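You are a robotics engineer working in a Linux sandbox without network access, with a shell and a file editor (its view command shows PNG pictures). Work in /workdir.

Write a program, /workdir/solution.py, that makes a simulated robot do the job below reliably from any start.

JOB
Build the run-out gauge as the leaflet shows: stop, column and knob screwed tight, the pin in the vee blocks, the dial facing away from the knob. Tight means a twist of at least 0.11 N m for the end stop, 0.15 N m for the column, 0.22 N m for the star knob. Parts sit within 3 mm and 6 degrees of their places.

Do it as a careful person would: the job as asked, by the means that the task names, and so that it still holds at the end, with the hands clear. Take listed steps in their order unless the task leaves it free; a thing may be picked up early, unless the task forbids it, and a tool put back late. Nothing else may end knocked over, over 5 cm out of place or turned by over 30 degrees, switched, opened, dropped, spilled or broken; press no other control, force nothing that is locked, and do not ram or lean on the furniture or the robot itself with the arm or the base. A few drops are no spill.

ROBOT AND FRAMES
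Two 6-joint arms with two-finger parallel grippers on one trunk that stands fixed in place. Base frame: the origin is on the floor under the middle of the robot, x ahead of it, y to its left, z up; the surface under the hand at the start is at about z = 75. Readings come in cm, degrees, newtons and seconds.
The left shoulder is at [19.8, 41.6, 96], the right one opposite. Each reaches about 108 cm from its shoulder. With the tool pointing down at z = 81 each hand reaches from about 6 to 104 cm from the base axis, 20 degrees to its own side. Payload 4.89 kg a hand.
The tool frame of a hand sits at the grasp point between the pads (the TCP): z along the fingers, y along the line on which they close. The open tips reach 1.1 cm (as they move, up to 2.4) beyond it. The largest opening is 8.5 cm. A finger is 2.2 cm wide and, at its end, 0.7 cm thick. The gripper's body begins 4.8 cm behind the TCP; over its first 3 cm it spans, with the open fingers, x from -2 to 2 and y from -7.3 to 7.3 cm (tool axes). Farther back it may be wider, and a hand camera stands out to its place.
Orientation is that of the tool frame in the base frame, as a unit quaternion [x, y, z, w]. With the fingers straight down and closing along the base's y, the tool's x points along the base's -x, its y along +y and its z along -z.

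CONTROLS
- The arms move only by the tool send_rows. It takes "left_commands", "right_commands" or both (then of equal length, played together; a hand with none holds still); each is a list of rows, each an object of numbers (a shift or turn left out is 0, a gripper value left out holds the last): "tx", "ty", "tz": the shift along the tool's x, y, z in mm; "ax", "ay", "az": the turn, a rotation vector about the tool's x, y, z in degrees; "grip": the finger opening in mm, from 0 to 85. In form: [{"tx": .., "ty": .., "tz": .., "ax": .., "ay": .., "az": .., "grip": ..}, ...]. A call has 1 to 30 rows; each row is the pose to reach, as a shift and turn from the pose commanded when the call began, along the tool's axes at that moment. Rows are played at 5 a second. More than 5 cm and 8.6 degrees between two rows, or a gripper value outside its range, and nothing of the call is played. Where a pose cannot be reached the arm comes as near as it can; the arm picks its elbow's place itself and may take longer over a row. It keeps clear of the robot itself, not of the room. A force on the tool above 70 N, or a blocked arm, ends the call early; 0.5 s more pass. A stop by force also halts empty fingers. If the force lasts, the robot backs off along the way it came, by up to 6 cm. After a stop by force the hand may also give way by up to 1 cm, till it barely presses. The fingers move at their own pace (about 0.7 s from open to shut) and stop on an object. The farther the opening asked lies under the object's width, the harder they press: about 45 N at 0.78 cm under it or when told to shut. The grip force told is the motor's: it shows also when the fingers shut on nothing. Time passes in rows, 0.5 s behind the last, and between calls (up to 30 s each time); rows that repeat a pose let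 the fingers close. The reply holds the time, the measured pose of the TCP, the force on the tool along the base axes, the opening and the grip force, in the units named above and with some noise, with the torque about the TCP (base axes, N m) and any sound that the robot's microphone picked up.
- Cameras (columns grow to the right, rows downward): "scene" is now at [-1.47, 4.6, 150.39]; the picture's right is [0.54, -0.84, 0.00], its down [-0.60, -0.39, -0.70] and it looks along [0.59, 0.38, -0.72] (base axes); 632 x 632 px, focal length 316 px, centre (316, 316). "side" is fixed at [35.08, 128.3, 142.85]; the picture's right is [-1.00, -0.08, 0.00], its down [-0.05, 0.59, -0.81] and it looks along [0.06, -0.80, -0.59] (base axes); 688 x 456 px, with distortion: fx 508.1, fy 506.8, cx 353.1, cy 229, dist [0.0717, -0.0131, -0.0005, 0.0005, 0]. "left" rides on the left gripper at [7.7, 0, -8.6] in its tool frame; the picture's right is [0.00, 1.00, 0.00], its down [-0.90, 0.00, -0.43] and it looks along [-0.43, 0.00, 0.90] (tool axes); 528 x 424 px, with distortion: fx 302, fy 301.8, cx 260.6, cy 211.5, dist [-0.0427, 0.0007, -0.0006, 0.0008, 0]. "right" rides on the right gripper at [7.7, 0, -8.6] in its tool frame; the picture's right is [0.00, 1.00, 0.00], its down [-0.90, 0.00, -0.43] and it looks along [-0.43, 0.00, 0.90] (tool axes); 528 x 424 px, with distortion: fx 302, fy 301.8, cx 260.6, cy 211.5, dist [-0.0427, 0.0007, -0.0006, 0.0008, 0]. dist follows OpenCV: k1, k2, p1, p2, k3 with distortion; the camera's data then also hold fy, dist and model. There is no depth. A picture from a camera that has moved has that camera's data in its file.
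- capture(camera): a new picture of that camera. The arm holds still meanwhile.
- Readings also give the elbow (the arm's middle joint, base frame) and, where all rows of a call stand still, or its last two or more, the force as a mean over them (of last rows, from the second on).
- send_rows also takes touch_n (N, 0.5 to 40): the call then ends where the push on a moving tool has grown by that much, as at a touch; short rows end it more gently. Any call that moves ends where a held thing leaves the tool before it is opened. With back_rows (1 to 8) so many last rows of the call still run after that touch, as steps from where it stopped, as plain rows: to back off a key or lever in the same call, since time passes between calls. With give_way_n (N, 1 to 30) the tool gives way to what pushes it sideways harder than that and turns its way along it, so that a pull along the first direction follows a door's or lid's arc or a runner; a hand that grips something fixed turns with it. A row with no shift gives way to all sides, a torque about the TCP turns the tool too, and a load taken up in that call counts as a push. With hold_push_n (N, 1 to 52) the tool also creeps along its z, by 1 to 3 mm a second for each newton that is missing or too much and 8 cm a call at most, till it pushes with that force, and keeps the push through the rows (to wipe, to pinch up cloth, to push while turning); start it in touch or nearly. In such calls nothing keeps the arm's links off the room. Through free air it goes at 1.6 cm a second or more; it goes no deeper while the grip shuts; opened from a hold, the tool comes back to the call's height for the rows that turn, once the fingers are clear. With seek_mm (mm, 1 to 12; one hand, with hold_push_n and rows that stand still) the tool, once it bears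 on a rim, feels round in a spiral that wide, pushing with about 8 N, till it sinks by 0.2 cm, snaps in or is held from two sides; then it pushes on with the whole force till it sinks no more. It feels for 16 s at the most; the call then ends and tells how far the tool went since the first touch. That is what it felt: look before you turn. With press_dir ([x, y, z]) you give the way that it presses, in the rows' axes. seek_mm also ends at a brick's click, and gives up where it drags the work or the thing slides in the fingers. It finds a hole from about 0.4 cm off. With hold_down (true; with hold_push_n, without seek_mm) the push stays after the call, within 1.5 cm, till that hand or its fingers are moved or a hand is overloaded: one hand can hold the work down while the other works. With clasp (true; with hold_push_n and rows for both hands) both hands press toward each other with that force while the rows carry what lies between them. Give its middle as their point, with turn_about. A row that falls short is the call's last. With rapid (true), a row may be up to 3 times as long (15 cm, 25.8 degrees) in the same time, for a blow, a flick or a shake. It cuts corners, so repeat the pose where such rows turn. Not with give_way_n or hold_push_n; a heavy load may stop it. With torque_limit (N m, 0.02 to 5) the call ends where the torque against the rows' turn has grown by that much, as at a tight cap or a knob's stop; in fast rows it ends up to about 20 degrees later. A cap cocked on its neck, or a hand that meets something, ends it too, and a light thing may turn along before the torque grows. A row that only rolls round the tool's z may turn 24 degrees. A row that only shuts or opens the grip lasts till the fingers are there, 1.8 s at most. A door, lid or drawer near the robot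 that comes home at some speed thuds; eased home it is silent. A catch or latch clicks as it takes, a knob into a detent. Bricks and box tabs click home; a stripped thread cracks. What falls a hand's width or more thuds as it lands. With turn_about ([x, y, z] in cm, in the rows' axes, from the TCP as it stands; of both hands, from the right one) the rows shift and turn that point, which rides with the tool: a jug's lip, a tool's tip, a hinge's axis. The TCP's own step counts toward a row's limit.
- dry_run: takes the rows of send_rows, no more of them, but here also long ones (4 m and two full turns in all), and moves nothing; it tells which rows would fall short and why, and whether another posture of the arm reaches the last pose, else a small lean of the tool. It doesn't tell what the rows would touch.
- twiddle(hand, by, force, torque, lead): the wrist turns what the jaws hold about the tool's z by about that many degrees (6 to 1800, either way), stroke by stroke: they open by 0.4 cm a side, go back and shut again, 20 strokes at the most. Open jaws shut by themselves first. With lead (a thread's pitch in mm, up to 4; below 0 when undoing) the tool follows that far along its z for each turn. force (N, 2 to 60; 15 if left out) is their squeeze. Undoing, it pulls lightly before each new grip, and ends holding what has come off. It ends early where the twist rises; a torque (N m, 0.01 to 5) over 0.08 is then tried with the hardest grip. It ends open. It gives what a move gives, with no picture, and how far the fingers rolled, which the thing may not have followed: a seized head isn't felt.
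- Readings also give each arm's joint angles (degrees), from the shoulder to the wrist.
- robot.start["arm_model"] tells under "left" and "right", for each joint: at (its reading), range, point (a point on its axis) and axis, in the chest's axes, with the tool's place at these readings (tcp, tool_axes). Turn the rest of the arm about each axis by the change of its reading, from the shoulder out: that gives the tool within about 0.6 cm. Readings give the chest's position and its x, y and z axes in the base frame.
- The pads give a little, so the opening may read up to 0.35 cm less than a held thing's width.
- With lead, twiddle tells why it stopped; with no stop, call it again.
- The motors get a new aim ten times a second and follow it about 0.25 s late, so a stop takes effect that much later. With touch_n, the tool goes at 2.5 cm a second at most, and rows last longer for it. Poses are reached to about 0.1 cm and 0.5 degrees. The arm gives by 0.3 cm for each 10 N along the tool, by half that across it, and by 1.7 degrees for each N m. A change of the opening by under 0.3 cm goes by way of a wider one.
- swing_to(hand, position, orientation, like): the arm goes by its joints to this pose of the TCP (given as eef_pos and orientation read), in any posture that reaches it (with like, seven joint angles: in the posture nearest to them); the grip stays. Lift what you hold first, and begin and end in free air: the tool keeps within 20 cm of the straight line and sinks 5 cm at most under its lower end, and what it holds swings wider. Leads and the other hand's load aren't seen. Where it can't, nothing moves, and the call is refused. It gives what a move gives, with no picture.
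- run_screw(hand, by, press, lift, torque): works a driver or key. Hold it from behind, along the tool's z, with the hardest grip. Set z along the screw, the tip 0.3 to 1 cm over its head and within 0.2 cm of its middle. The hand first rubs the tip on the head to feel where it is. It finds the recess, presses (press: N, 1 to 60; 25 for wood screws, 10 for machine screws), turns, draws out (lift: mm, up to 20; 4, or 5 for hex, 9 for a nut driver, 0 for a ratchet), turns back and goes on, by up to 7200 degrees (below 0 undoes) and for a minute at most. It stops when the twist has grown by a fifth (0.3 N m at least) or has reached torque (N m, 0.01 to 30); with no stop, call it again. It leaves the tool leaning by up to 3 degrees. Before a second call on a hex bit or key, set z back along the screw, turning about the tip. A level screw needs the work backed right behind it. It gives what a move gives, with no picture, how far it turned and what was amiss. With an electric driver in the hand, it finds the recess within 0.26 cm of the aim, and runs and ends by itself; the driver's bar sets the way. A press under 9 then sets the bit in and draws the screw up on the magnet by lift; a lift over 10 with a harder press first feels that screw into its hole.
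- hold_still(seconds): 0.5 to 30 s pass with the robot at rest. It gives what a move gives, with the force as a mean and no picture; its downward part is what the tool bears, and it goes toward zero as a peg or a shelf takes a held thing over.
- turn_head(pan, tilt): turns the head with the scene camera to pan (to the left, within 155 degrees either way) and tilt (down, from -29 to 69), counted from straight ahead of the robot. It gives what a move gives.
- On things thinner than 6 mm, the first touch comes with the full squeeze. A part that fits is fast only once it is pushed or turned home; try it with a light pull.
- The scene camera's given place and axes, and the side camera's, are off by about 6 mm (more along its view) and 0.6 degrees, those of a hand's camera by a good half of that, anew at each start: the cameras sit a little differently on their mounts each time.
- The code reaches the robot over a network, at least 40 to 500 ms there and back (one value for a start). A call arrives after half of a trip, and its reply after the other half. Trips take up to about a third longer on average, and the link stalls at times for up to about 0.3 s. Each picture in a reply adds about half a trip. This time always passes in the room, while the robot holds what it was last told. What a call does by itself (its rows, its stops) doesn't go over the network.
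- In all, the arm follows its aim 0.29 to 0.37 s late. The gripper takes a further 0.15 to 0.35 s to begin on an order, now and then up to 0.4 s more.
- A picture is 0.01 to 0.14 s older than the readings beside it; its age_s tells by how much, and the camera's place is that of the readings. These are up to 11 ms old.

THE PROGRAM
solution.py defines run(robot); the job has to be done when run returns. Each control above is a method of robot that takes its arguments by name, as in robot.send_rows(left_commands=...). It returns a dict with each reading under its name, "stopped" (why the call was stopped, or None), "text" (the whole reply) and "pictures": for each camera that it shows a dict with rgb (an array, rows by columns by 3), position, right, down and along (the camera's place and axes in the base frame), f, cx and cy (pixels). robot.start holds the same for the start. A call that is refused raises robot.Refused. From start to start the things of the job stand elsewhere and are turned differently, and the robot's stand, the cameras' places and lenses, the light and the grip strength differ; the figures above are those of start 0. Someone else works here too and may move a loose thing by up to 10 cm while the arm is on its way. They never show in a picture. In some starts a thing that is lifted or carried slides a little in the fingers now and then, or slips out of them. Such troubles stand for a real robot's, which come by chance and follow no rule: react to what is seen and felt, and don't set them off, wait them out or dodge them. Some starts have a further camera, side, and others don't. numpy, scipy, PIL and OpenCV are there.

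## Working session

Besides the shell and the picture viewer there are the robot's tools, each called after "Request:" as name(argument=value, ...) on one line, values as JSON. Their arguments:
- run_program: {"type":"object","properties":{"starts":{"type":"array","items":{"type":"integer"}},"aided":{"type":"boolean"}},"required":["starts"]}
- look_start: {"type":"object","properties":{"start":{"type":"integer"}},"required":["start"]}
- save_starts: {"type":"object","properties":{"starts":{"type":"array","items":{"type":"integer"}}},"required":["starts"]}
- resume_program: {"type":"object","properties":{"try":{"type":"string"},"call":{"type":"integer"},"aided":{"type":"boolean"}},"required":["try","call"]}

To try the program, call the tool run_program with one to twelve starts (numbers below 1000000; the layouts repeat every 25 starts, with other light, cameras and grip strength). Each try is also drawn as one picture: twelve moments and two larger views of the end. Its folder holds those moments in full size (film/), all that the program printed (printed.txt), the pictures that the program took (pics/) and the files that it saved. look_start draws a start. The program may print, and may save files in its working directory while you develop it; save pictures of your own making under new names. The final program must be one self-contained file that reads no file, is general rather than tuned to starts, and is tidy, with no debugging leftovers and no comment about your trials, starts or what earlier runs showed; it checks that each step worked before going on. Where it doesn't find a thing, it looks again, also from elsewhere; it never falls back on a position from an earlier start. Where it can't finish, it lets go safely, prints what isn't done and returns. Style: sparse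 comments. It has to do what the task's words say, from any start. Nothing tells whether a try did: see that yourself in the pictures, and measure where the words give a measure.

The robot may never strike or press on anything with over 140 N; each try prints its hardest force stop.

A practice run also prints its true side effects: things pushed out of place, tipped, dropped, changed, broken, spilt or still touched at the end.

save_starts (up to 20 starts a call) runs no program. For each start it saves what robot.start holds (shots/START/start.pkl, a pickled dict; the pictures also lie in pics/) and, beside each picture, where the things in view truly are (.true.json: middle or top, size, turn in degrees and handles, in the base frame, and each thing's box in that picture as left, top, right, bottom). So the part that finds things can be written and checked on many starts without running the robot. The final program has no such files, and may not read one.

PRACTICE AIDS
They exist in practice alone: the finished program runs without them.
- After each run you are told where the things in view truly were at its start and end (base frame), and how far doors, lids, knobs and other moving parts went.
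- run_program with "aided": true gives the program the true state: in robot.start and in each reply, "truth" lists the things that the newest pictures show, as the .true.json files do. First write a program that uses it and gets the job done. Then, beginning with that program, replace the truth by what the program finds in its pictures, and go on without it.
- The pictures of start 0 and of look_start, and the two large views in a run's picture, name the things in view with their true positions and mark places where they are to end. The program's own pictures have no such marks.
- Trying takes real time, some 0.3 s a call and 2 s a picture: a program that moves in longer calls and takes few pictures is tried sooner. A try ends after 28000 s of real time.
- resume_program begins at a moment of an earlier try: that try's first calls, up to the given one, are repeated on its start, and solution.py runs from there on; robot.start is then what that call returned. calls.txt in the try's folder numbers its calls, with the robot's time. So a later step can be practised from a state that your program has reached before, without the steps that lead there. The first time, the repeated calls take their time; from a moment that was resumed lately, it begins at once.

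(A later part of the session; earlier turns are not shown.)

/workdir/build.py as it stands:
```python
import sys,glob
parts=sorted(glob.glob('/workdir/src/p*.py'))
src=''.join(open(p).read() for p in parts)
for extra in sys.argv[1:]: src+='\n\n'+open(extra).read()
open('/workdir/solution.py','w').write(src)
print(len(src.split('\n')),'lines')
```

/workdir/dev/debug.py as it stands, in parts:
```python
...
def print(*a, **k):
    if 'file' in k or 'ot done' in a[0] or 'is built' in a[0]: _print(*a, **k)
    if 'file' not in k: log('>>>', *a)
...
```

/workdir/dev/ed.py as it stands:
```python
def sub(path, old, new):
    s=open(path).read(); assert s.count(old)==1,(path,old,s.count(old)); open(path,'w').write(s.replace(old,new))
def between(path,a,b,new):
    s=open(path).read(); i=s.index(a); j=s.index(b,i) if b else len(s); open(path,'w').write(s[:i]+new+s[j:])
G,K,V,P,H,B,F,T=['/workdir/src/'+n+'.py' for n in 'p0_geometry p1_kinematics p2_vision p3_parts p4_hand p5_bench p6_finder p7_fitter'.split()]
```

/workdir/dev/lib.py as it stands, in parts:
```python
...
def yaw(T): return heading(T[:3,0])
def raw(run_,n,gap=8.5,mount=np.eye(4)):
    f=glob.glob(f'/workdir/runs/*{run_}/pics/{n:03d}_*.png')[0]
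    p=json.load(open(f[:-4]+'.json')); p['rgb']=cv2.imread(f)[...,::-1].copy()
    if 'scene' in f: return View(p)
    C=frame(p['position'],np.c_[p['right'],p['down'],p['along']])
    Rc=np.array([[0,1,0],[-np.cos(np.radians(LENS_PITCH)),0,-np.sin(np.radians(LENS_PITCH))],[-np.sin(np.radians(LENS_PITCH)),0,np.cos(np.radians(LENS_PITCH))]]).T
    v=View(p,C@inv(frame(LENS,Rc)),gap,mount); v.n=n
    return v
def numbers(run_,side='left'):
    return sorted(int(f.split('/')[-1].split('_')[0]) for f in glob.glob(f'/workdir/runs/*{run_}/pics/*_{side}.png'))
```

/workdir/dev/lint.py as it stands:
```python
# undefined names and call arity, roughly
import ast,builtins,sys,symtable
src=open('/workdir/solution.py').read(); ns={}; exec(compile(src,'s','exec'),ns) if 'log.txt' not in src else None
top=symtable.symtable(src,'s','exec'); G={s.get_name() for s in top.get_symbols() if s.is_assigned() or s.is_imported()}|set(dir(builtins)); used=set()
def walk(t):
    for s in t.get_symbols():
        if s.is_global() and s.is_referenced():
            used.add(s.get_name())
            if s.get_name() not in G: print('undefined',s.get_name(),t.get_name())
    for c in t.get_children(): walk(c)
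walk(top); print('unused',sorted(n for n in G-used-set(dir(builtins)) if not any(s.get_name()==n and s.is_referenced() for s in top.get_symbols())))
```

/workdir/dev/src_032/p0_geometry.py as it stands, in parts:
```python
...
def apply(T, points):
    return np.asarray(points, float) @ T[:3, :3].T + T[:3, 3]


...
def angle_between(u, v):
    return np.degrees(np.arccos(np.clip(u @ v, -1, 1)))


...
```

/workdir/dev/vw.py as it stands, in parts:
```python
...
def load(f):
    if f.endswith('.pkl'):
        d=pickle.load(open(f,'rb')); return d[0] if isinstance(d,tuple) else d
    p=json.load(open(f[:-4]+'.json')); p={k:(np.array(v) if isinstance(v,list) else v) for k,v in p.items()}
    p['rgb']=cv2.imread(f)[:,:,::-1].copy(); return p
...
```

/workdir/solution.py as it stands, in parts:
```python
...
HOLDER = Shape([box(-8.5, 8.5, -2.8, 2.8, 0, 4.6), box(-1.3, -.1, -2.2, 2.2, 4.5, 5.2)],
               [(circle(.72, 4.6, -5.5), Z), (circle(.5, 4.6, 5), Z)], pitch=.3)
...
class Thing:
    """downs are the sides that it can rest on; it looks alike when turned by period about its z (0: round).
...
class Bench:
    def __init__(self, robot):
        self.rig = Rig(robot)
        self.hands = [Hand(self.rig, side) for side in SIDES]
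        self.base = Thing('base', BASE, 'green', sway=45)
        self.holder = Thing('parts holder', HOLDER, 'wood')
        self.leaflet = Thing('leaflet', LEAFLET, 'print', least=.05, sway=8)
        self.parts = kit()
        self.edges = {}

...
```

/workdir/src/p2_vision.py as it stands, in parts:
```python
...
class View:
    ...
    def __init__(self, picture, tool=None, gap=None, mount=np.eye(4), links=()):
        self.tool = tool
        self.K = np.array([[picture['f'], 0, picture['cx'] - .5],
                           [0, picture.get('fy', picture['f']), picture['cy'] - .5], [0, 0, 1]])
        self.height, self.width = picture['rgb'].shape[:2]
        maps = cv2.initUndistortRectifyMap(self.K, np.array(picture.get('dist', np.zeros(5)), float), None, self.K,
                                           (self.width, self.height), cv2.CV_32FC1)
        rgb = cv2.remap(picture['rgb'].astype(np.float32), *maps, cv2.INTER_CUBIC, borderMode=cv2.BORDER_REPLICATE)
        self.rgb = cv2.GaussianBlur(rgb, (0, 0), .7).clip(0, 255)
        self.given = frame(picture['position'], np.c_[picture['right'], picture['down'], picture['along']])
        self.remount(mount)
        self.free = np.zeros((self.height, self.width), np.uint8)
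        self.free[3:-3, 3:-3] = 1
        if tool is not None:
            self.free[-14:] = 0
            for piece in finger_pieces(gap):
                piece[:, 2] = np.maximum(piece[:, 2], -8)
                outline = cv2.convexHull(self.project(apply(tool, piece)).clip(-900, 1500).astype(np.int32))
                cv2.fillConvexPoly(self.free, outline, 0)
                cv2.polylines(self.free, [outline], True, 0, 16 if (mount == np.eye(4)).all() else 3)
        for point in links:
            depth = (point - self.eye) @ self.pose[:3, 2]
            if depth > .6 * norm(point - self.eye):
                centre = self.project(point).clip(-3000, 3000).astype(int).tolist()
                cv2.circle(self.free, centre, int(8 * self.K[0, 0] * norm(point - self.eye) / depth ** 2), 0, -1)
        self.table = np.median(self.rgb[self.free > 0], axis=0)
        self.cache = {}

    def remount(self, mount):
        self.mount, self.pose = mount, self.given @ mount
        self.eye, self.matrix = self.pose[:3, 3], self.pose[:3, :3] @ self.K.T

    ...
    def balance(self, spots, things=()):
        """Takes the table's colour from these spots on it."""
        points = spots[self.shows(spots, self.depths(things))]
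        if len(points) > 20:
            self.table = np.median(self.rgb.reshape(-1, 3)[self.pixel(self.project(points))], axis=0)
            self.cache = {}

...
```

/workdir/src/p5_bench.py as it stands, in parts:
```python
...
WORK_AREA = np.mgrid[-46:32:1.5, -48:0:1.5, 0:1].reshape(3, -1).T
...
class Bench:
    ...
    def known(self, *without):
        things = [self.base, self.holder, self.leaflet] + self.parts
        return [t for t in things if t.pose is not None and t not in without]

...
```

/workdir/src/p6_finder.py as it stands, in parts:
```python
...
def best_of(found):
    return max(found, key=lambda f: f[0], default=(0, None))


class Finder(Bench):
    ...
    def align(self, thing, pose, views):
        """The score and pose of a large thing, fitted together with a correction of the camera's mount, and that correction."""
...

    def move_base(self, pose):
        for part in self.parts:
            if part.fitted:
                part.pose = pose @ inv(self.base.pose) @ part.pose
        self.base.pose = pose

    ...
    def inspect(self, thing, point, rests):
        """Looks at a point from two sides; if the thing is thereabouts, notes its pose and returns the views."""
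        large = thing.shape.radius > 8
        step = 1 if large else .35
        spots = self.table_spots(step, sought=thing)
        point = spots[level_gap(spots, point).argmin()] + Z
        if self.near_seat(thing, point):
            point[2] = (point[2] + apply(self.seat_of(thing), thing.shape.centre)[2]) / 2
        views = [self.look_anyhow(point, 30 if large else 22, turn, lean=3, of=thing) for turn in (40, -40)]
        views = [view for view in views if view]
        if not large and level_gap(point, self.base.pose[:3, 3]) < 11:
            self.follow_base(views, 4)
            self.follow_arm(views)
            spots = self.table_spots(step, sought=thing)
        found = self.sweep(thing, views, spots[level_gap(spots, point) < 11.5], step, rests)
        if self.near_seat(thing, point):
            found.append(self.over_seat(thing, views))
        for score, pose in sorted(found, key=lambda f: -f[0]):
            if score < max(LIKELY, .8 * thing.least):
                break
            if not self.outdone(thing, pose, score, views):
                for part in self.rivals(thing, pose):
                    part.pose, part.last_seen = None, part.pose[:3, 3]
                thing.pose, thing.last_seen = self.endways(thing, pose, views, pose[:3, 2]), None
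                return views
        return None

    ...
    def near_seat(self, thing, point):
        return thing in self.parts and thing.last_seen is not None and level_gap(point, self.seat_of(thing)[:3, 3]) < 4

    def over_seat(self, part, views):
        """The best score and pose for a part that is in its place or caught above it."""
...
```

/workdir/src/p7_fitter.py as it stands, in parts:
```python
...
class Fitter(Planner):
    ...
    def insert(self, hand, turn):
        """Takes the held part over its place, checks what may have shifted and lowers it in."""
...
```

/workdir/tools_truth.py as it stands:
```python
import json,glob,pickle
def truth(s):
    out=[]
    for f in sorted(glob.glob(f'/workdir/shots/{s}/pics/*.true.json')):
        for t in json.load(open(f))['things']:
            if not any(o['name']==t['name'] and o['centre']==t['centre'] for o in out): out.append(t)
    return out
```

```bash
cd /workdir; sed -n 272,305p src/p7*.py; grep -n "SEEN\b.*=\|^SEEN" src/p*.py | head; cat /tmp/a.py | head -40; ls runs/032_start105/pics | grep -c right; head -c 1500 runs/032_start105/printed.txt
```

```text
        seat = self.seat_of(part)
        rest = min((seat @ S for S in part.turns), key=lambda T: turn_between(T, pose))
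        return raised(rest, part.thread.start if part.thread else 0)

    def approach(self, part, choose):
        """Brings a hand over a part and looks at it, till the plan holds for what is seen."""
        seen = False
        for _ in range(6):
            plan, *rest = choose(part)
            hand, start = plan.hand, stand_off(part, plan.pick)
            if not hand.calibrated:
                self.calibrate(hand)
            if seen and stands_at(hand, start):
                hand.follow(straight(hand.pose, start, 1.5), plan.grip.opening)
                return plan, *rest
            self.go(hand, start, plan.grip.opening)
            views = [self.look(hand)]
            if self.on_seat(part):
                pose = self.confirm(part, views)
                seen, part.pose = pose is not None, part.pose if pose is None else pose
            elif exposure(self.sights(views, part), part.shape, part.pose) < .6 and self.by_leaflet(part.pose[:3, 3]):
                seen = True
            else:
                seen = self.recognise(part, views, least=max(SEEN, (.75 if seen else 1) * part.least))
            if not seen:
                self.miss(part, 'it is no longer where it was')
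        raise Trouble('no grasp could be settled on')

    def miss(self, part, reason):
        part.last_seen = apply(part.pose, part.shape.centre)
        part.empty_spots.append(part.last_seen)
        raise Trouble(reason)

    def reach(self, part, plan):
src/p3_parts.py:78:SURE, LIKELY, SEEN = .42, .22, .15
src/p3_parts.py:96:    def __init__(self, name, shape, tint, period=360, downs=(-Z,), notch=None, least=SEEN, sway=360):
exec(open('/workdir/dev/lib.py').read())
R='029_start112'
N=numbers(R); print(N[:32], numbers(R,'scene'))
class Rb: start={}
f=Fitter(Rb)
sc=raw(R,numbers(R,'scene')[1])
f.rig.now={'head pan, tilt':(0,0)}
import types
pic=json.load(open(glob.glob(f'/workdir/runs/{R}/pics/%03d_scene.json'%numbers(R,'scene')[1])[0])); pic['rgb']=cv2.imread(glob.glob(f'/workdir/runs/{R}/pics/%03d_scene.png'%numbers(R,'scene')[1])[0])[...,::-1].copy()
f.rig.picture=lambda c:pic
f.find_leaflet(); print(f.leaflet.pose[:3,3])
Q=N[1:]
def nxt(*a,**k):
    v=raw(R,Q.pop(0),8.5,f.hands[0].mount); v.balance(apply(f.leaflet.pose,WORK_AREA),f.known()); print(' view',v.n); return v
f.look_at=nxt
L=f.leaflet.pose; hand=f.hands[0]
views=[nxt() for _ in SURVEY]
f.recognise(f.leaflet,views,8); f.find_edges(views); print(f.edges)
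print(bool(f.hunt(f.base,views)), f.base.pose[:3,3])
av=f.calibrate(hand,views); f.recognise(f.leaflet,views,2); f.find_holder(av)
spots,sights=f.table_spots(.5),f.sights(av)
spots = spots[(spots[:, 2] == TABLE) & ~f.by_leaflet(spots)]
pin=f.part('setting pin')
near=promising(sights,PIN,'steel',pin.rests[0],spots); print(len(near), level_gap(near,np.array([30.7,66.4,75])).min(), level_gap(spots,np.array([30.7,66.4,75])).min())
for s,T in search(sights,PIN,'steel',pin.headings(pin.rests[0]),near,.5): print('%.2f'%s,T[:3,3])
T=frame((30.7,66.4,75.6))@spin(-12)@frame(R=rot(X,90))
print([(v.n,round(rate([(v,d)],PIN,'steel',refine([(v,d)],PIN,T))[0],2),round(exposure([(v,d)],PIN,T),2)) for v,d in sights])
f.find_parts(av)
for p in f.parts: print(p.name, None if p.pose is None else p.pose[:3,3])

48
The end stop is in place.
The column is in place.
With the guide rod: it is no longer where it was.
With the guide rod: it is no longer where it was.
With the guide rod: the fingers shut on nothing.
With the guide rod: the grasp failed.
With the guide rod: the grasp failed.
With the guide rod: the grasp failed.
With the guide rod: the fingers met something.
With the guide rod: the fingers met something.
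With the guide rod: it is no longer where it was.
With the guide rod: the fingers met something.
With the guide rod: the fingers met something.
With the guide rod: the fingers met something.
Stopped: the guide rod could not be fitted.
Not done: guide rod, vee block, vee block, setting pin, thick spacer, thin spacer, gauge arm, washer, star knob, stem bush, dial indicator
```

```bash
cd /tmp; ls -t *.py | head -8; for f in $(ls -t *.py | head -3); do echo "== $f"; cat $f; done; ls -t /tmp/*.txt /tmp/*.log 2>/dev/null | head
```

```text
i.py
h.py
g.py
a.py
f.py
e.py
d.py
c.py
== i.py
exec(open('/workdir/dev/lib.py').read())
import re
k=int(sys.argv[1])
for fn in sorted(glob.glob('/workdir/runs/02[0-8]*/log.txt'))[k::2]:
    L=open(fn).read(); d=fn[:-7]
    for name in ('base','parts holder'):
        m=re.search(r'FOUND %s \(([-\d.]+) ([-\d.]+) [-\d.]+ y([-\d.]+)'%name,L)
        if not m: continue
        tx,ty,ta=map(float,m.groups())
        for m in list(re.finditer(r'sweep %s \[(\d+), (\d+)\] \[(.*)\]'%name,L[:L.index('FOUND')]))[:3]:
            try: views=[lv(d+'v%03d.pkl'%int(a)) for a in m.groups()[:2]]
            except Exception: continue
            f=bench_at(views[0]); t=f.base if name=='base' else f.holder; out=[]
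            for s,x,y,z,a in re.findall(r"'([\d.]+) \(([-\d.]+) ([-\d.]+) ([-\d.]+) y([-\d.]+)",m[3]):
                sc,P,C=f.align(t,frame((float(x),float(y),75))@spin(float(a)),views)
                ok=np.hypot(P[0,3]-tx,P[1,3]-ty)<1 and abs(wrap((yaw(P)-ta)*(1 if name=='base' else 2)))<8
                out.append((sc,float(s),ok))
            print(name[-4:],d.split('/')[-2],views[0].side[0],'raw' if (views[0].mount==np.eye(4)).all() else 'cal',' '.join('%.2f>%.2f%s'%(s,sc,'T' if ok else 'f') for sc,s,ok in out),flush=True)
== h.py
exec(open('/workdir/dev/lib.py').read())
R='032_start105'
class Rb: start={}
f=Fitter(Rb); mount,f.edges,poses=pickle.load(open('/tmp/s105.pkl','rb'))
for t,P in zip([f.base,f.holder,f.leaflet]+f.parts,poses): t.pose=P
def V(n,m=np.eye(4)):
    v=raw(R,n,8.5,m); v.balance(apply(f.leaflet.pose,WORK_AREA),f.known()); return v
T=frame((61.4,-24.5,75))@spin(-59)
views=[V(n) for n in (86,89,93,97,100,104,108,111)]; S=f.sights(views,f.holder)
print('slack',[[round(rate(S[k:k+2],HOLDER,'wood',refine(S[k:k+2],HOLDER,T),slack=s)[0],2) for s in (.05,.1,.2,.3)] for k in (0,2,4,6)])
def scene(x):
    for v in views: v.remount(nudge(x[3:]))
    return [(v,d,HOLDER,T@slide(*x[:3])) for v,d in S]
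x=fit(scene,[1,1,3,.4,.4,.4,.5,.5,.5],(8,6,4,3,2,2)); P=scene(x)[0][3]; print(x,'left mount',mount[:3,3],rotvec(mount[:3,:3]))
print([round(rate(S[k:k+2],HOLDER,'wood',refine(S[k:k+2],HOLDER,P))[0],2) for k in (0,2,4,6)])
== g.py
exec(open('/workdir/dev/lib.py').read())
R='032_start105'
N=sorted(numbers(R)+numbers(R,'right')); N=[n for n in N if n]; print(numbers(R,'right')[:14])
class Rb: start={}
f=Fitter(Rb); f.rig.now={'head pan, tilt':(0,0)}
pic=json.load(open(f'/workdir/runs/{R}/pics/010_scene.json')); pic['rgb']=cv2.imread(f'/workdir/runs/{R}/pics/010_scene.png')[...,::-1].copy()
f.rig.picture=lambda c:pic
f.find_leaflet()
RN=set(numbers(R,'right'))
def V(n):
    v=raw(R,n,8.5,f.hands[n in RN].mount); v.balance(apply(f.leaflet.pose,WORK_AREA),f.known()); return v
Q=list(N)
f.look_at=lambda *a,**k: V(Q.pop(0))
def pp(T): return None if T is None else '(%.2f %.2f %.2f y%.0f t%.0f)'%(*T[:3,3],yaw(T),angle_between(T[:3,2],Z))
hand=f.hands[0]
views=[f.look_at() for _ in SURVEY]
f.recognise(f.leaflet,views,8); f.find_edges(views); print(f.edges, pp(f.leaflet.pose))
print(bool(f.hunt(f.base,views)), pp(f.base.pose))
av=f.calibrate(hand,views); f.recognise(f.leaflet,views,2); print(Q[:3])
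pickle.dump((hand.mount,f.edges,[t.pose for t in [f.base,f.holder,f.leaflet]+f.parts]),open('/tmp/s105.pkl','wb'))
old=f.sweep
def sw(thing,views,*a):
    r=old(thing,views,*a); print([v.n for v in views],['%.2f %s'%(s,pp(T)) for s,T in sorted(r,key=lambda x:-x[0])[:3]]); return r
f.sweep=sw
print(f.find_holder(av), pp(f.holder.pose))
T=frame((61.45,-24.55,75))@spin(-59)
for n in (21,25,86,89,93,97,100,104,108,111):
    S=f.sights([V(n)],f.holder); P=refine(S,HOLDER,T)
    print(n,pp(P),'%.2f'%rate(S,HOLDER,'wood',P)[0], '%.2f'%rate(S,HOLDER,'steel',P)[0], S[0][0].table)
/tmp/i0.txt
/tmp/i1.txt
/tmp/f0.txt
/tmp/f1.txt
/tmp/pa.txt
/tmp/pb.txt
/tmp/p1.txt
/tmp/p2.txt
/tmp/tr1.txt
/tmp/tr0.txt
```

```bash
cat /tmp/i0.txt /tmp/i1.txt | sort | cut -c1-150
```

```text
base 020_start10 l raw 0.15>0.47T 0.13>0.27f 0.07>0.21f
base 020_start10 l raw 0.16>0.27f 0.13>0.59T 0.12>0.22f
base 020_start10 l raw 0.25>0.49T 0.16>0.32f 0.11>0.19f
base 020_start12 l raw 0.27>0.53T 0.13>0.24f 0.12>0.12f
base 020_start14 l raw 0.11>0.09f 0.10>0.07f 0.08>0.09f
base 020_start14 l raw 0.16>0.50T 0.06>0.06f 0.06>0.07f
base 020_start14 l raw 0.17>0.45T 0.08>0.11f 0.07>0.10f
base 020_start15 l raw 0.49>0.58T 0.03>0.03f
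base 020_start2 l raw 0.24>0.46T 0.09>0.12f
base 020_start21 l raw 0.39>0.58T 0.31>0.34f 0.12>0.12f
base 020_start24 r raw 0.14>0.61T 0.08>0.17f
base 020_start24 r raw 0.19>0.62T 0.08>0.07f 0.06>0.18f
base 020_start24 r raw 0.28>0.70T 0.09>0.17f 0.05>0.22f
base 020_start8 l raw 0.37>0.41T 0.11>0.10f 0.06>0.05f
base 021_start11 r raw 0.51>0.59T 0.32>0.38f 0.11>0.11f
base 021_start16 l raw 0.25>0.56T 0.15>0.24f 0.12>0.21f
base 021_start19 r raw 0.18>0.34f 0.16>0.50T 0.09>0.16f
base 021_start19 r raw 0.37>0.60T 0.13>0.23f 0.10>0.16f
base 021_start22 l raw 0.34>0.59T 0.14>0.20f 0.05>0.05f
base 021_start23 l raw 0.35>0.52T 0.20>0.30f 0.16>0.19f
base 021_start4 l raw 0.30>0.55T 0.20>0.31f 0.07>0.18f
base 021_start6 l raw 0.12>0.10f 0.07>0.09f 0.07>0.09f
base 021_start6 l raw 0.21>0.55T 0.10>0.14f 0.08>0.14f
base 021_start6 l raw 0.25>0.52T 0.10>0.21f 0.06>0.07f
base 021_start8 l raw 0.37>0.45T 0.10>0.11f 0.03>0.04f
base 023_start25 l raw 0.24>0.57T 0.08>0.20f 0.06>0.10f
base 023_start26 l raw 0.19>0.59T 0.10>0.18f 0.10>0.30f
base 023_start26 l raw 0.28>0.62T 0.15>0.30f 0.13>0.19f
base 023_start28 r raw 0.23>0.61T 0.09>0.21f 0.07>0.26f
base 023_start29 l raw 0.27>0.55T 0.22>0.30f 0.09>0.19f
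base 023_start30 l raw 0.39>0.57T 0.29>0.30f 0.06>0.06f
base 023_start32 l raw 0.50>0.52T 0.27>0.30f 0.15>0.19f
base 023_start33 l raw 0.31>0.55T 0.08>0.19f
base 023_start34 l raw 0.26>0.50T 0.24>0.32f 0.05>0.18f
base 023_start38 r raw 0.26>0.51T 0.11>0.19f 0.11>0.14f
base 023_start42 r raw 0.34>0.52T 0.23>0.35f 0.14>0.14f
base 023_start43 r raw 0.30>0.54T 0.20>0.36f 0.06>0.13f
base 023_start45 r raw 0.23>0.55T 0.14>0.33f 0.12>0.12f
base 027_start74 r raw 0.29>0.53T 0.09>0.19f 0.06>0.21f
base 027_start77 l raw 0.45>0.47T 0.11>0.13f 0.09>0.09f
base 028_start81 l raw 0.31>0.53T 0.22>0.29f 0.10>0.16f
base 028_start85 l raw 0.42>0.49T 0.26>0.29f 0.18>0.21f
base 028_start86 r raw 0.16>0.64T 0.14>0.38f 0.12>0.10f
base 028_start86 r raw 0.23>0.50T 0.20>0.30f 0.07>0.12f
base 028_start87 l raw 0.30>0.46T 0.08>0.17f 0.07>0.12f
base 028_start89 l raw 0.23>0.47T 0.10>0.20f 0.09>0.12f
base 028_start90 l raw 0.35>0.48T 0.12>0.19f 0.04>0.02f
lder 020_start10 l cal 0.09>0.11f 0.07>0.10f 0.06>0.18f
lder 020_start10 l cal 0.13>0.12f 0.09>0.11f 0.08>0.20f
lder 020_start10 l cal 0.43>0.53T 0.33>0.44T 0.15>0.22f
lder 020_start12 l cal 0.41>0.34T 0.30>0.28T 0.12>0.14f
lder 020_start14 r raw 0.28>0.54T 0.11>0.23f 0.09>0.35T
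lder 020_start15 l cal 0.44>0.59T 0.30>0.44T 0.12>0.20f
lder 020_start2 r raw 0.18>0.54T 0.13>0.22f 0.12>0.42T
lder 020_start2 r raw 0.34>0.54T 0.32>0.44T 0.07>0.14f
lder 020_start21 r raw 0.16>0.42T 0.14>0.24f 0.10>0.53T
lder 020_start21 r raw 0.24>0.54T 0.15>0.41T 0.07>0.10f
lder 020_start24 r cal 0.51>0.49T 0.35>0.39T 0.18>0.21f
lder 020_start8 l cal 0.39>0.50T 0.26>0.41T 0.19>0.19f
lder 021_start11 r cal 0.16>0.17f 0.10>0.15f 0.09>0.14f
lder 021_start11 r cal 0.51>0.55T 0.37>0.43T 0.21>0.26f
lder 021_start16 l cal 0.50>0.51T 0.35>0.45T 0.15>0.16f
lder 021_start19 r cal 0.36>0.48T 0.24>0.32T 0.16>0.22f
lder 021_start22 l cal 0.15>0.16f 0.15>0.16f 0.14>0.19f
lder 021_start22 l cal 0.54>0.47T 0.39>0.38T 0.18>0.20f
lder 021_start23 l cal 0.31>0.52T 0.22>0.44T 0.19>0.20f
lder 021_start4 l cal 0.16>0.15f 0.14>0.16f 0.10>0.16f
lder 021_start4 l cal 0.36>0.55T 0.24>0.44T 0.18>0.17f
lder 021_start6 r raw 0.15>0.41T 0.09>0.54T 0.09>0.24f
lder 021_start6 r raw 0.22>0.41T 0.20>0.60T 0.08>0.14f
lder 021_start8 l cal 0.41>0.52T 0.32>0.41T 0.22>0.19f
lder 023_start25 l cal 0.32>0.49T 0.20>0.41T 0.01>0.02f
lder 023_start26 l cal 0.49>0.51T 0.36>0.42T 0.17>0.21f
lder 023_start28 r cal 0.39>0.54T 0.26>0.45T 0.17>0.25f
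lder 023_start29 l cal 0.15>0.19f 0.13>0.15f 0.13>0.19f
lder 023_start29 l cal 0.48>0.50T 0.39>0.42T 0.14>0.15f
lder 023_start30 r raw 0.19>0.47T 0.14>0.19f 0.12>0.39T
lder 023_start30 r raw 0.30>0.53T 0.26>0.38T 0.17>0.21f
lder 023_start32 l cal 0.34>0.51T 0.26>0.42T
lder 023_start33 l cal 0.32>0.50T 0.20>0.42T 0.19>0.21f
lder 023_start34 l cal 0.09>0.13f 0.08>0.14f 0.08>0.13f
lder 023_start34 l cal 0.11>0.12f 0.11>0.09f 0.09>0.10f
lder 023_start34 r raw 0.21>0.36T 0.15>0.25T 0.10>0.15f
lder 023_start38 r cal 0.41>0.50T 0.33>0.43T 0.12>0.17f
lder 023_start42 r cal 0.42>0.50T 0.27>0.41T 0.17>0.22f
lder 023_start43 r cal 0.55>0.50T 0.43>0.40T 0.14>0.25f
lder 023_start45 r cal 0.51>0.51T 0.39>0.35T 0.20>0.20f
lder 027_start74 r cal 0.36>0.52T 0.22>0.39T 0.15>0.23f
lder 027_start77 r raw 0.16>0.50T 0.13>0.14f 0.12>0.11f
lder 027_start77 r raw 0.19>0.51T 0.17>0.20f 0.09>0.44T
lder 027_start77 r raw 0.27>0.59T 0.21>0.40T 0.10>0.25f
lder 028_start81 r raw 0.23>0.51T 0.13>0.40T 0.10>0.12f
lder 028_start85 l cal 0.09>0.11f 0.07>0.11f 0.05>0.07f
lder 028_start85 l cal 0.37>0.52T 0.26>0.45T 0.16>0.17f
lder 028_start86 r cal 0.17>0.14f 0.15>0.17f 0.07>0.15f
lder 028_start86 r cal 0.33>0.51T 0.22>0.34T 0.13>0.21f
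lder 028_start87 l cal 0.28>0.40T 0.23>0.35T 0.11>0.09f
lder 028_start89 r raw 0.19>0.35T 0.18>0.23f 0.18>0.52T
lder 028_start89 r raw 0.29>0.57T 0.26>0.42T 0.17>0.24f
lder 028_start90 l cal 0.49>0.58T 0.36>0.42T 0.09>0.13f
```

```bash
cd /workdir; cat > /tmp/e1.py <<'EOF'
import sys; sys.path.insert(0,'dev')
from ed import *
sub(V,"""        self.tool = tool
        self.K""","""        self.tool, self.calibrated = tool, (mount != np.eye(4)).any()
        self.K""")
sub(V,"16 if (mount == np.eye(4)).all() else 3","3 if self.calibrated else 16")
sub(F,"""        if self.near_seat(thing, point):
            found.append(self.over_seat(thing, views))
""","""        if large and found and not all(view.calibrated for view in views):
            found = [self.best_aligned(thing, found, views)]
        if self.near_seat(thing, point):
            found.append(self.over_seat(thing, views))
""")
sub(F,"""    def move_base(self, pose):""","""    def best_aligned(self, thing, found, views):
        \"\"\"The best find of a camera whose mount is not known yet. A free mount flatters any find, so it counts for less.\"\"\"
        score, pose, correction = best_of(self.align(thing, T, views) for _, T in found)
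        for view in views:
            view.remount(view.mount @ correction)
        return .62 * score, pose

    def move_base(self, pose):""")
EOF
python3 /tmp/e1.py; cat > /tmp/j.py <<'EOF'
exec(open('/workdir/dev/lib.py').read())
R='032_start105'
class Rb: start={}
f=Fitter(Rb); mount,f.edges,poses=pickle.load(open('/tmp/s105.pkl','rb'))
def reset():
    for t,P in zip([f.base,f.holder,f.leaflet]+f.parts,poses): t.pose=P
reset()
RN=numbers(R,'right'); print(RN)
def V(n):
    v=raw(R,n,8.5,np.eye(4) if n in RN else mount); v.balance(apply(f.leaflet.pose,WORK_AREA),f.known()); return v
def pp(T): return None if T is None else '(%.2f %.2f %.2f y%.0f t%.0f)'%(*T[:3,3],yaw(T),angle_between(T[:3,2],Z))
for pair in ((86,89),(93,97),(100,104),(108,111),(118,121),(125,128),(223,227),(233,236),(259,262)):
    reset()
    try: Q=[V(n) for n in pair]
    except Exception as e: print(pair,e); continue
    v=Q[0]; d=v.pose[:3,2]; pt=v.eye+d*(76-v.eye[2])/d[2]
    f.look_anyhow=lambda *a,**k: Q.pop(0)
    old=Finder.best_aligned
    def ba(thing,found,views):
        r=old(f,thing,found,views); print('  raw',['%.2f'%s for s,_ in found],'aligned %.2f'%r[0],pp(r[1])); return r
    f.best_aligned=ba
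    t=time.time(); ok=f.inspect(f.holder,pt,f.holder.rests); print(pair,pt,bool(ok),pp(f.holder.pose),'%.1fs'%(time.time()-t))
EOF
python3 /tmp/j.py
```

```text
[0, 86, 89, 93, 97, 100, 104, 108, 111, 138, 142, 145, 148, 152, 155, 158, 162, 165, 180, 192, 216, 433, 436, 449]
  raw ['0.12', '0.09', '0.08', '0.06'] aligned 0.29 (61.49 -24.54 75.00 y-60 t0)
(86, 89) [ 62.46 -22.54  76.  ] True (61.49 -24.54 75.00 y-60 t0) 0.6s
  raw ['0.16', '0.17', '0.11', '0.08'] aligned 0.32 (61.54 -24.48 75.00 y-60 t0)
(93, 97) [ 66.49 -30.01  76.  ] True (61.54 -24.48 75.00 y-60 t0) 0.6s
  raw ['0.15', '0.18', '0.10', '0.04'] aligned 0.31 (61.49 -24.53 75.00 y-60 t0)
(100, 104) [ 61.13 -19.85  76.  ] True (61.49 -24.53 75.00 y-60 t0) 0.6s
  raw ['0.12', '0.12', '0.09', '0.08'] aligned 0.31 (61.53 -24.52 75.00 y-60 t0)
(108, 111) [ 65.12 -27.6   76.  ] True (61.53 -24.52 75.00 y-60 t0) 0.5s
(118, 121) [97.18 41.9  76.  ] False None 0.5s
(125, 128) [101.8   45.94  76.  ] False None 0.6s
(223, 227) [66.58 67.58 76.  ] False None 0.5s
(233, 236) [63.76 68.23 76.  ] False None 0.5s
(259, 262) [106.92  40.33  76.  ] False None 0.6s
```

```bash
cd /workdir; (timeout 300 python3 /tmp/g.py 2>&1 | head -30) & (timeout 300 python3 /tmp/a.py 2>&1 | tail -32 > /tmp/a.out); wait; cat /tmp/a.out
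```

```text
[0, 86, 89, 93, 97, 100, 104, 108, 111, 138, 142, 145, 148, 152]
{'front': (array([-1.,  0.,  0.]), np.float64(-33.31059180250364)), 'right': (array([-0., -1.,  0.]), np.float64(45.338932053960065))} (88.85 7.40 75.00 y-107 t0)
True (58.57 8.43 75.00 y-51 t0)
[86, 89, 93]
[14] ['0.14 (64.92 64.58 75.00 y-90 t0)', '0.14 (64.01 69.66 75.00 y-102 t0)', '0.11 (64.91 64.14 75.00 y90 t0)']
[18] ['0.18 (61.26 -24.24 75.00 y-60 t0)', '0.14 (58.88 -18.88 75.00 y-54 t0)', '0.11 (61.22 -24.23 75.00 y120 t0)']
[86, 89] ['0.12 (61.33 -24.69 75.00 y-60 t0)', '0.09 (60.85 -24.22 75.00 y122 t0)', '0.08 (59.36 -21.34 75.00 y-59 t0)']
True (61.49 -24.54 75.00 y-60 t0)
21 (61.23 -24.42 75.00 y-59 t0) 0.34 0.09 [131.94 143.91 145.03]
25 (61.41 -24.43 75.00 y-59 t0) 0.42 0.16 [124.25 134.91 135.58]
86 (61.33 -24.77 75.00 y-60 t0) 0.12 0.03 [136.17 145.85 145.75]
89 (61.68 -24.49 75.00 y-59 t0) 0.17 0.05 [128.21 137.36 137.31]
93 (61.20 -24.51 75.00 y-60 t0) 0.14 0.03 [119.22 127.41 127.2 ]
97 (61.37 -24.57 75.00 y-60 t0) 0.18 0.06 [122.9  131.14 130.87]
100 (61.41 -24.88 75.00 y-60 t0) 0.24 0.07 [136.06 145.45 145.58]
104 (61.56 -24.35 75.00 y-59 t0) 0.17 0.04 [131.17 140.51 140.66]
108 (61.14 -24.45 75.00 y-60 t0) 0.15 0.03 [130.8  140.2  139.68]
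111 (61.35 -24.57 75.00 y-59 t0) 0.15 0.05 [132.6  141.19 141.05]
 view 62
 view 65
 view 69
 view 73
 view 76
 view 80
 view 84
4197 0.2931354445448369 0.2931354445448369
0.18 [30.78 66.36 75.6 ]
0.21 [30.78 66.36 75.6 ]
0.10 [52.86 20.92 75.6 ]
0.11 [52.84 20.92 75.6 ]
0.16 [49.4 24.2 75.6]
0.16 [49.35 24.08 75.6 ]
[(14, np.float64(0.26), np.float64(1.0)), (18, np.float64(0.0), np.float64(0.16)), (21, np.float64(0.0), np.float64(0.0)), (25, np.float64(0.0), np.float64(0.0)), (28, np.float64(0.0), np.float64(0.0)), (32, np.float64(0.0), np.float64(0.0)), (43, np.float64(0.28), np.float64(1.0)), (47, np.float64(0.0), np.float64(0.0)), (51, np.float64(0.0), np.float64(0.0)), (54, np.float64(0.0), np.float64(0.0)), (58, np.float64(0.0), np.float64(0.0)), (62, np.float64(0.0), np.float64(0.0)), (65, np.float64(0.0), np.float64(0.0)), (69, np.float64(0.0), np.float64(0.0)), (73, np.float64(0.0), np.float64(0.0)), (76, np.float64(0.0), np.float64(0.05))]
 view 88
 view 91
 view 95
 view 107
end stop [35.97 75.66 75.  ]
column [41.67 20.82 75.  ]
guide rod [52.66 12.77 75.4 ]
vee block [47.49 76.71 75.  ]
vee block [38.68 67.62 75.  ]
setting pin [30.99 66.31 75.6 ]
thick spacer [35.88 41.1  75.  ]
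thin spacer [61.8   2.87 75.  ]
gauge arm [59.95 60.35 75.  ]
washer [52.81  7.97 80.2 ]
star knob [32.18 28.25 75.  ]
stem bush [59.4  19.39 75.  ]
dial indicator [49.5  22.41 75.  ]
```

```bash
cd /workdir; python3 - <<'EOF'
s=open('/tmp/j.py').read()
s=s.replace("for pair in ((86,89),(93,97),(100,104),(108,111),(118,121)","""olds=f.sweep
def sw(thing,views,*a):
    r=olds(thing,views,*a); print([v.n for v in views],['%.2f %s'%(s,pp(T)) for s,T in sorted(r,key=lambda x:-x[0])[:3]]); return r
f.sweep=sw
print(numbers(R))
for pair in ((118,121)""")
s=s.replace("pt=v.eye+d*(76-v.eye[2])/d[2]","pt=sum(v.eye+v.pose[:3,2]*(76-v.eye[2])/v.pose[2,2] for v in Q)/2")
open('/tmp/j2.py','w').write(s)
EOF
python3 /tmp/j2.py
```

```text
[0, 86, 89, 93, 97, 100, 104, 108, 111, 138, 142, 145, 148, 152, 155, 158, 162, 165, 180, 192, 216, 433, 436, 449]
[0, 14, 18, 21, 25, 29, 33, 37, 41, 45, 49, 53, 57, 61, 64, 68, 72, 76, 79, 118, 121, 125, 128, 132, 171, 174, 185, 198, 201, 205, 208, 211, 220, 223, 227, 230, 233, 236, 239, 243, 246, 249, 252, 255, 259, 262, 266, 278, 293, 296, 304, 319, 322, 325, 328, 331, 334, 337, 341, 344, 347, 350, 353, 356, 359, 362, 366, 369, 372, 375, 378, 381, 384, 387, 390, 393, 397, 400, 403, 406, 409, 412, 415, 418, 421, 425, 428, 440, 443, 454, 457, 461, 464, 467, 471, 474, 477, 480, 483, 486, 489, 492, 495, 498, 502, 515, 518, 521, 535, 538, 541, 554, 557, 560, 574, 577, 580, 583, 589, 592, 595, 598, 605, 608, 611, 614, 617, 620, 623, 626, 629, 632, 636, 639, 642, 645, 648, 651, 654, 657, 660, 663, 666, 669, 673, 679, 682, 685, 688, 691, 694, 697, 700, 703, 706, 710, 713, 716, 722, 725, 728, 731, 734, 737]
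[118, 121] ['0.15 (100.26 46.34 75.00 y-94 t0)', '0.15 (100.26 46.34 75.00 y86 t0)', '0.12 (105.60 40.26 75.00 y-4 t0)']
(118, 121) [97.23 40.76 76.  ] False None 0.5s
[125, 128] ['0.13 (100.28 46.32 75.00 y86 t0)', '0.13 (100.28 46.31 75.00 y-94 t0)', '0.10 (105.60 40.23 75.00 y176 t0)']
(125, 128) [101.73  44.67  76.  ] False None 0.6s
[223, 227] ['0.09 (65.71 59.31 75.00 y-85 t0)', '0.07 (65.16 64.23 75.00 y-92 t0)', '0.06 (65.41 59.52 75.00 y87 t0)']
(223, 227) [66.97 66.12 76.  ] False None 0.5s
[233, 236] ['0.13 (65.03 64.10 75.00 y90 t0)', '0.09 (65.11 59.38 75.00 y-89 t0)', '0.08 (65.03 64.09 75.00 y-90 t0)']
(233, 236) [64.15 66.98 76.  ] False None 0.5s
[259, 262] ['0.21 (100.25 46.46 75.00 y-94 t0)', '0.14 (100.42 49.02 75.00 y86 t0)', '0.10 (99.67 38.49 75.00 y86 t0)']
(259, 262) [106.67  39.4   76.  ] False None 0.6s
```

```bash
cd /workdir; python3 - <<'EOF'
import sys; sys.path.insert(0,'dev')
from ed import *
sub(B,"Thing('parts holder', HOLDER, 'wood')","Thing('parts holder', HOLDER, 'wood', least=.31)")
EOF
python3 /tmp/j.py | head -9; python3 build.py; python3 dev/lint.py; diff dev/solution_032.py solution.py; cp -r src dev/src_033; cp solution.py dev/solution_033.py
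```

```text
[0, 86, 89, 93, 97, 100, 104, 108, 111, 138, 142, 145, 148, 152, 155, 158, 162, 165, 180, 192, 216, 433, 436, 449]
  raw ['0.12', '0.09', '0.08', '0.06'] aligned 0.29 (61.49 -24.54 75.00 y-60 t0)
(86, 89) [ 62.46 -22.54  76.  ] True (61.49 -24.54 75.00 y-60 t0) 0.6s
  raw ['0.16', '0.17', '0.11', '0.08'] aligned 0.32 (61.54 -24.49 75.00 y-60 t0)
(93, 97) [ 66.49 -30.01  76.  ] True (61.54 -24.49 75.00 y-60 t0) 0.6s
  raw ['0.17', '0.18', '0.08', '0.04'] aligned 0.31 (61.49 -24.53 75.00 y-60 t0)
(100, 104) [ 61.13 -19.85  76.  ] True (61.49 -24.53 75.00 y-60 t0) 0.6s
  raw ['0.12', '0.12', '0.10', '0.09'] aligned 0.31 (61.53 -24.52 75.00 y-60 t0)
(108, 111) [ 65.12 -27.6   76.  ] True (61.53 -24.52 75.00 y-60 t0) 0.7s
2149 lines
unused ['run', 'trunk']
469c469
<         self.tool = tool
---
>         self.tool, self.calibrated = tool, (mount != np.eye(4)).any()
487c487
<                 cv2.polylines(self.free, [outline], True, 0, 16 if (mount == np.eye(4)).all() else 3)
---
>                 cv2.polylines(self.free, [outline], True, 0, 3 if self.calibrated else 16)
497c497
<         self.pose = self.given @ mount
---
>         self.mount, self.pose = mount, self.given @ mount
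1058c1058
<         self.holder = Thing('parts holder', HOLDER, 'wood')
---
>         self.holder = Thing('parts holder', HOLDER, 'wood', least=.31)
1094c1094
<         return sorted(self.hands, key=lambda hand: abs(level_gap(point, hand.root) - 52) + 12 * hand.parked)
---
>         return sorted(self.hands, key=lambda hand: abs(level_gap(point, hand.root) - 52) + 12 * hand.parked - 25 * hand.calibrated)
1252c1252,1264
<         sights = self.sights(views, self.base)
---
>         score, pose, correction = self.align(self.base, B, views)
>         if len(views) < 3 or score < LIKELY:
>             self.follow_base(views[:3], 12)
>             raise Trouble(f'the {hand.side} camera could not be checked against the base')
>         hand.mount, hand.calibrated = hand.mount @ correction, True
>         for view in views:
>             view.remount(hand.mount)
>         self.move_base(pose)
>         return views
> 
>     def align(self, thing, pose, views):
>         """The score and pose of a large thing, fitted together with a correction of the camera's mount, and that correction."""
>         sights, mounts = self.sights(views, thing), [view.mount for view in views]
1255,1257c1267,1269
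<             for view in views:
<                 view.remount(hand.mount @ nudge(x[3:]))
<             return [(view, depths, BASE, B @ slide(*x[:3])) for view, depths in sights]
---
>             for view, mount in zip(views, mounts):
>                 view.remount(mount @ nudge(x[3:]))
>             return [(view, depths, thing.shape, pose @ slide(*x[:3])) for view, depths in sights]
1260,1265c1272,1282
<         if len(views) < 3 or rate(sights, BASE, 'green', scene(x)[0][3])[0] < LIKELY:
<             self.follow_base([view for view, *_ in scene(0 * x)[:3]], 12)
<             raise Trouble(f'the {hand.side} camera could not be checked against the base')
<         hand.mount, hand.calibrated = hand.mount @ nudge(x[3:]), True
<         self.move_base(B @ slide(*x[:3]))
<         return views
---
>         scene(x)
>         score = rate(sights, thing.shape, thing.tint, pose @ slide(*x[:3]))[0]
>         scene(0 * x)
>         return score, pose @ slide(*x[:3]), nudge(x[3:])
> 
>     def best_aligned(self, thing, found, views):
>         """The best find of a camera whose mount is not known yet. A free mount flatters any find, so it counts for less."""
>         score, pose, correction = best_of(self.align(thing, T, views) for _, T in found)
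>         for view in views:
>             view.remount(view.mount @ correction)
>         return .62 * score, pose
1483a1501,1502
>         if large and found and not all(view.calibrated for view in views):
>             found = [self.best_aligned(thing, found, views)]
```

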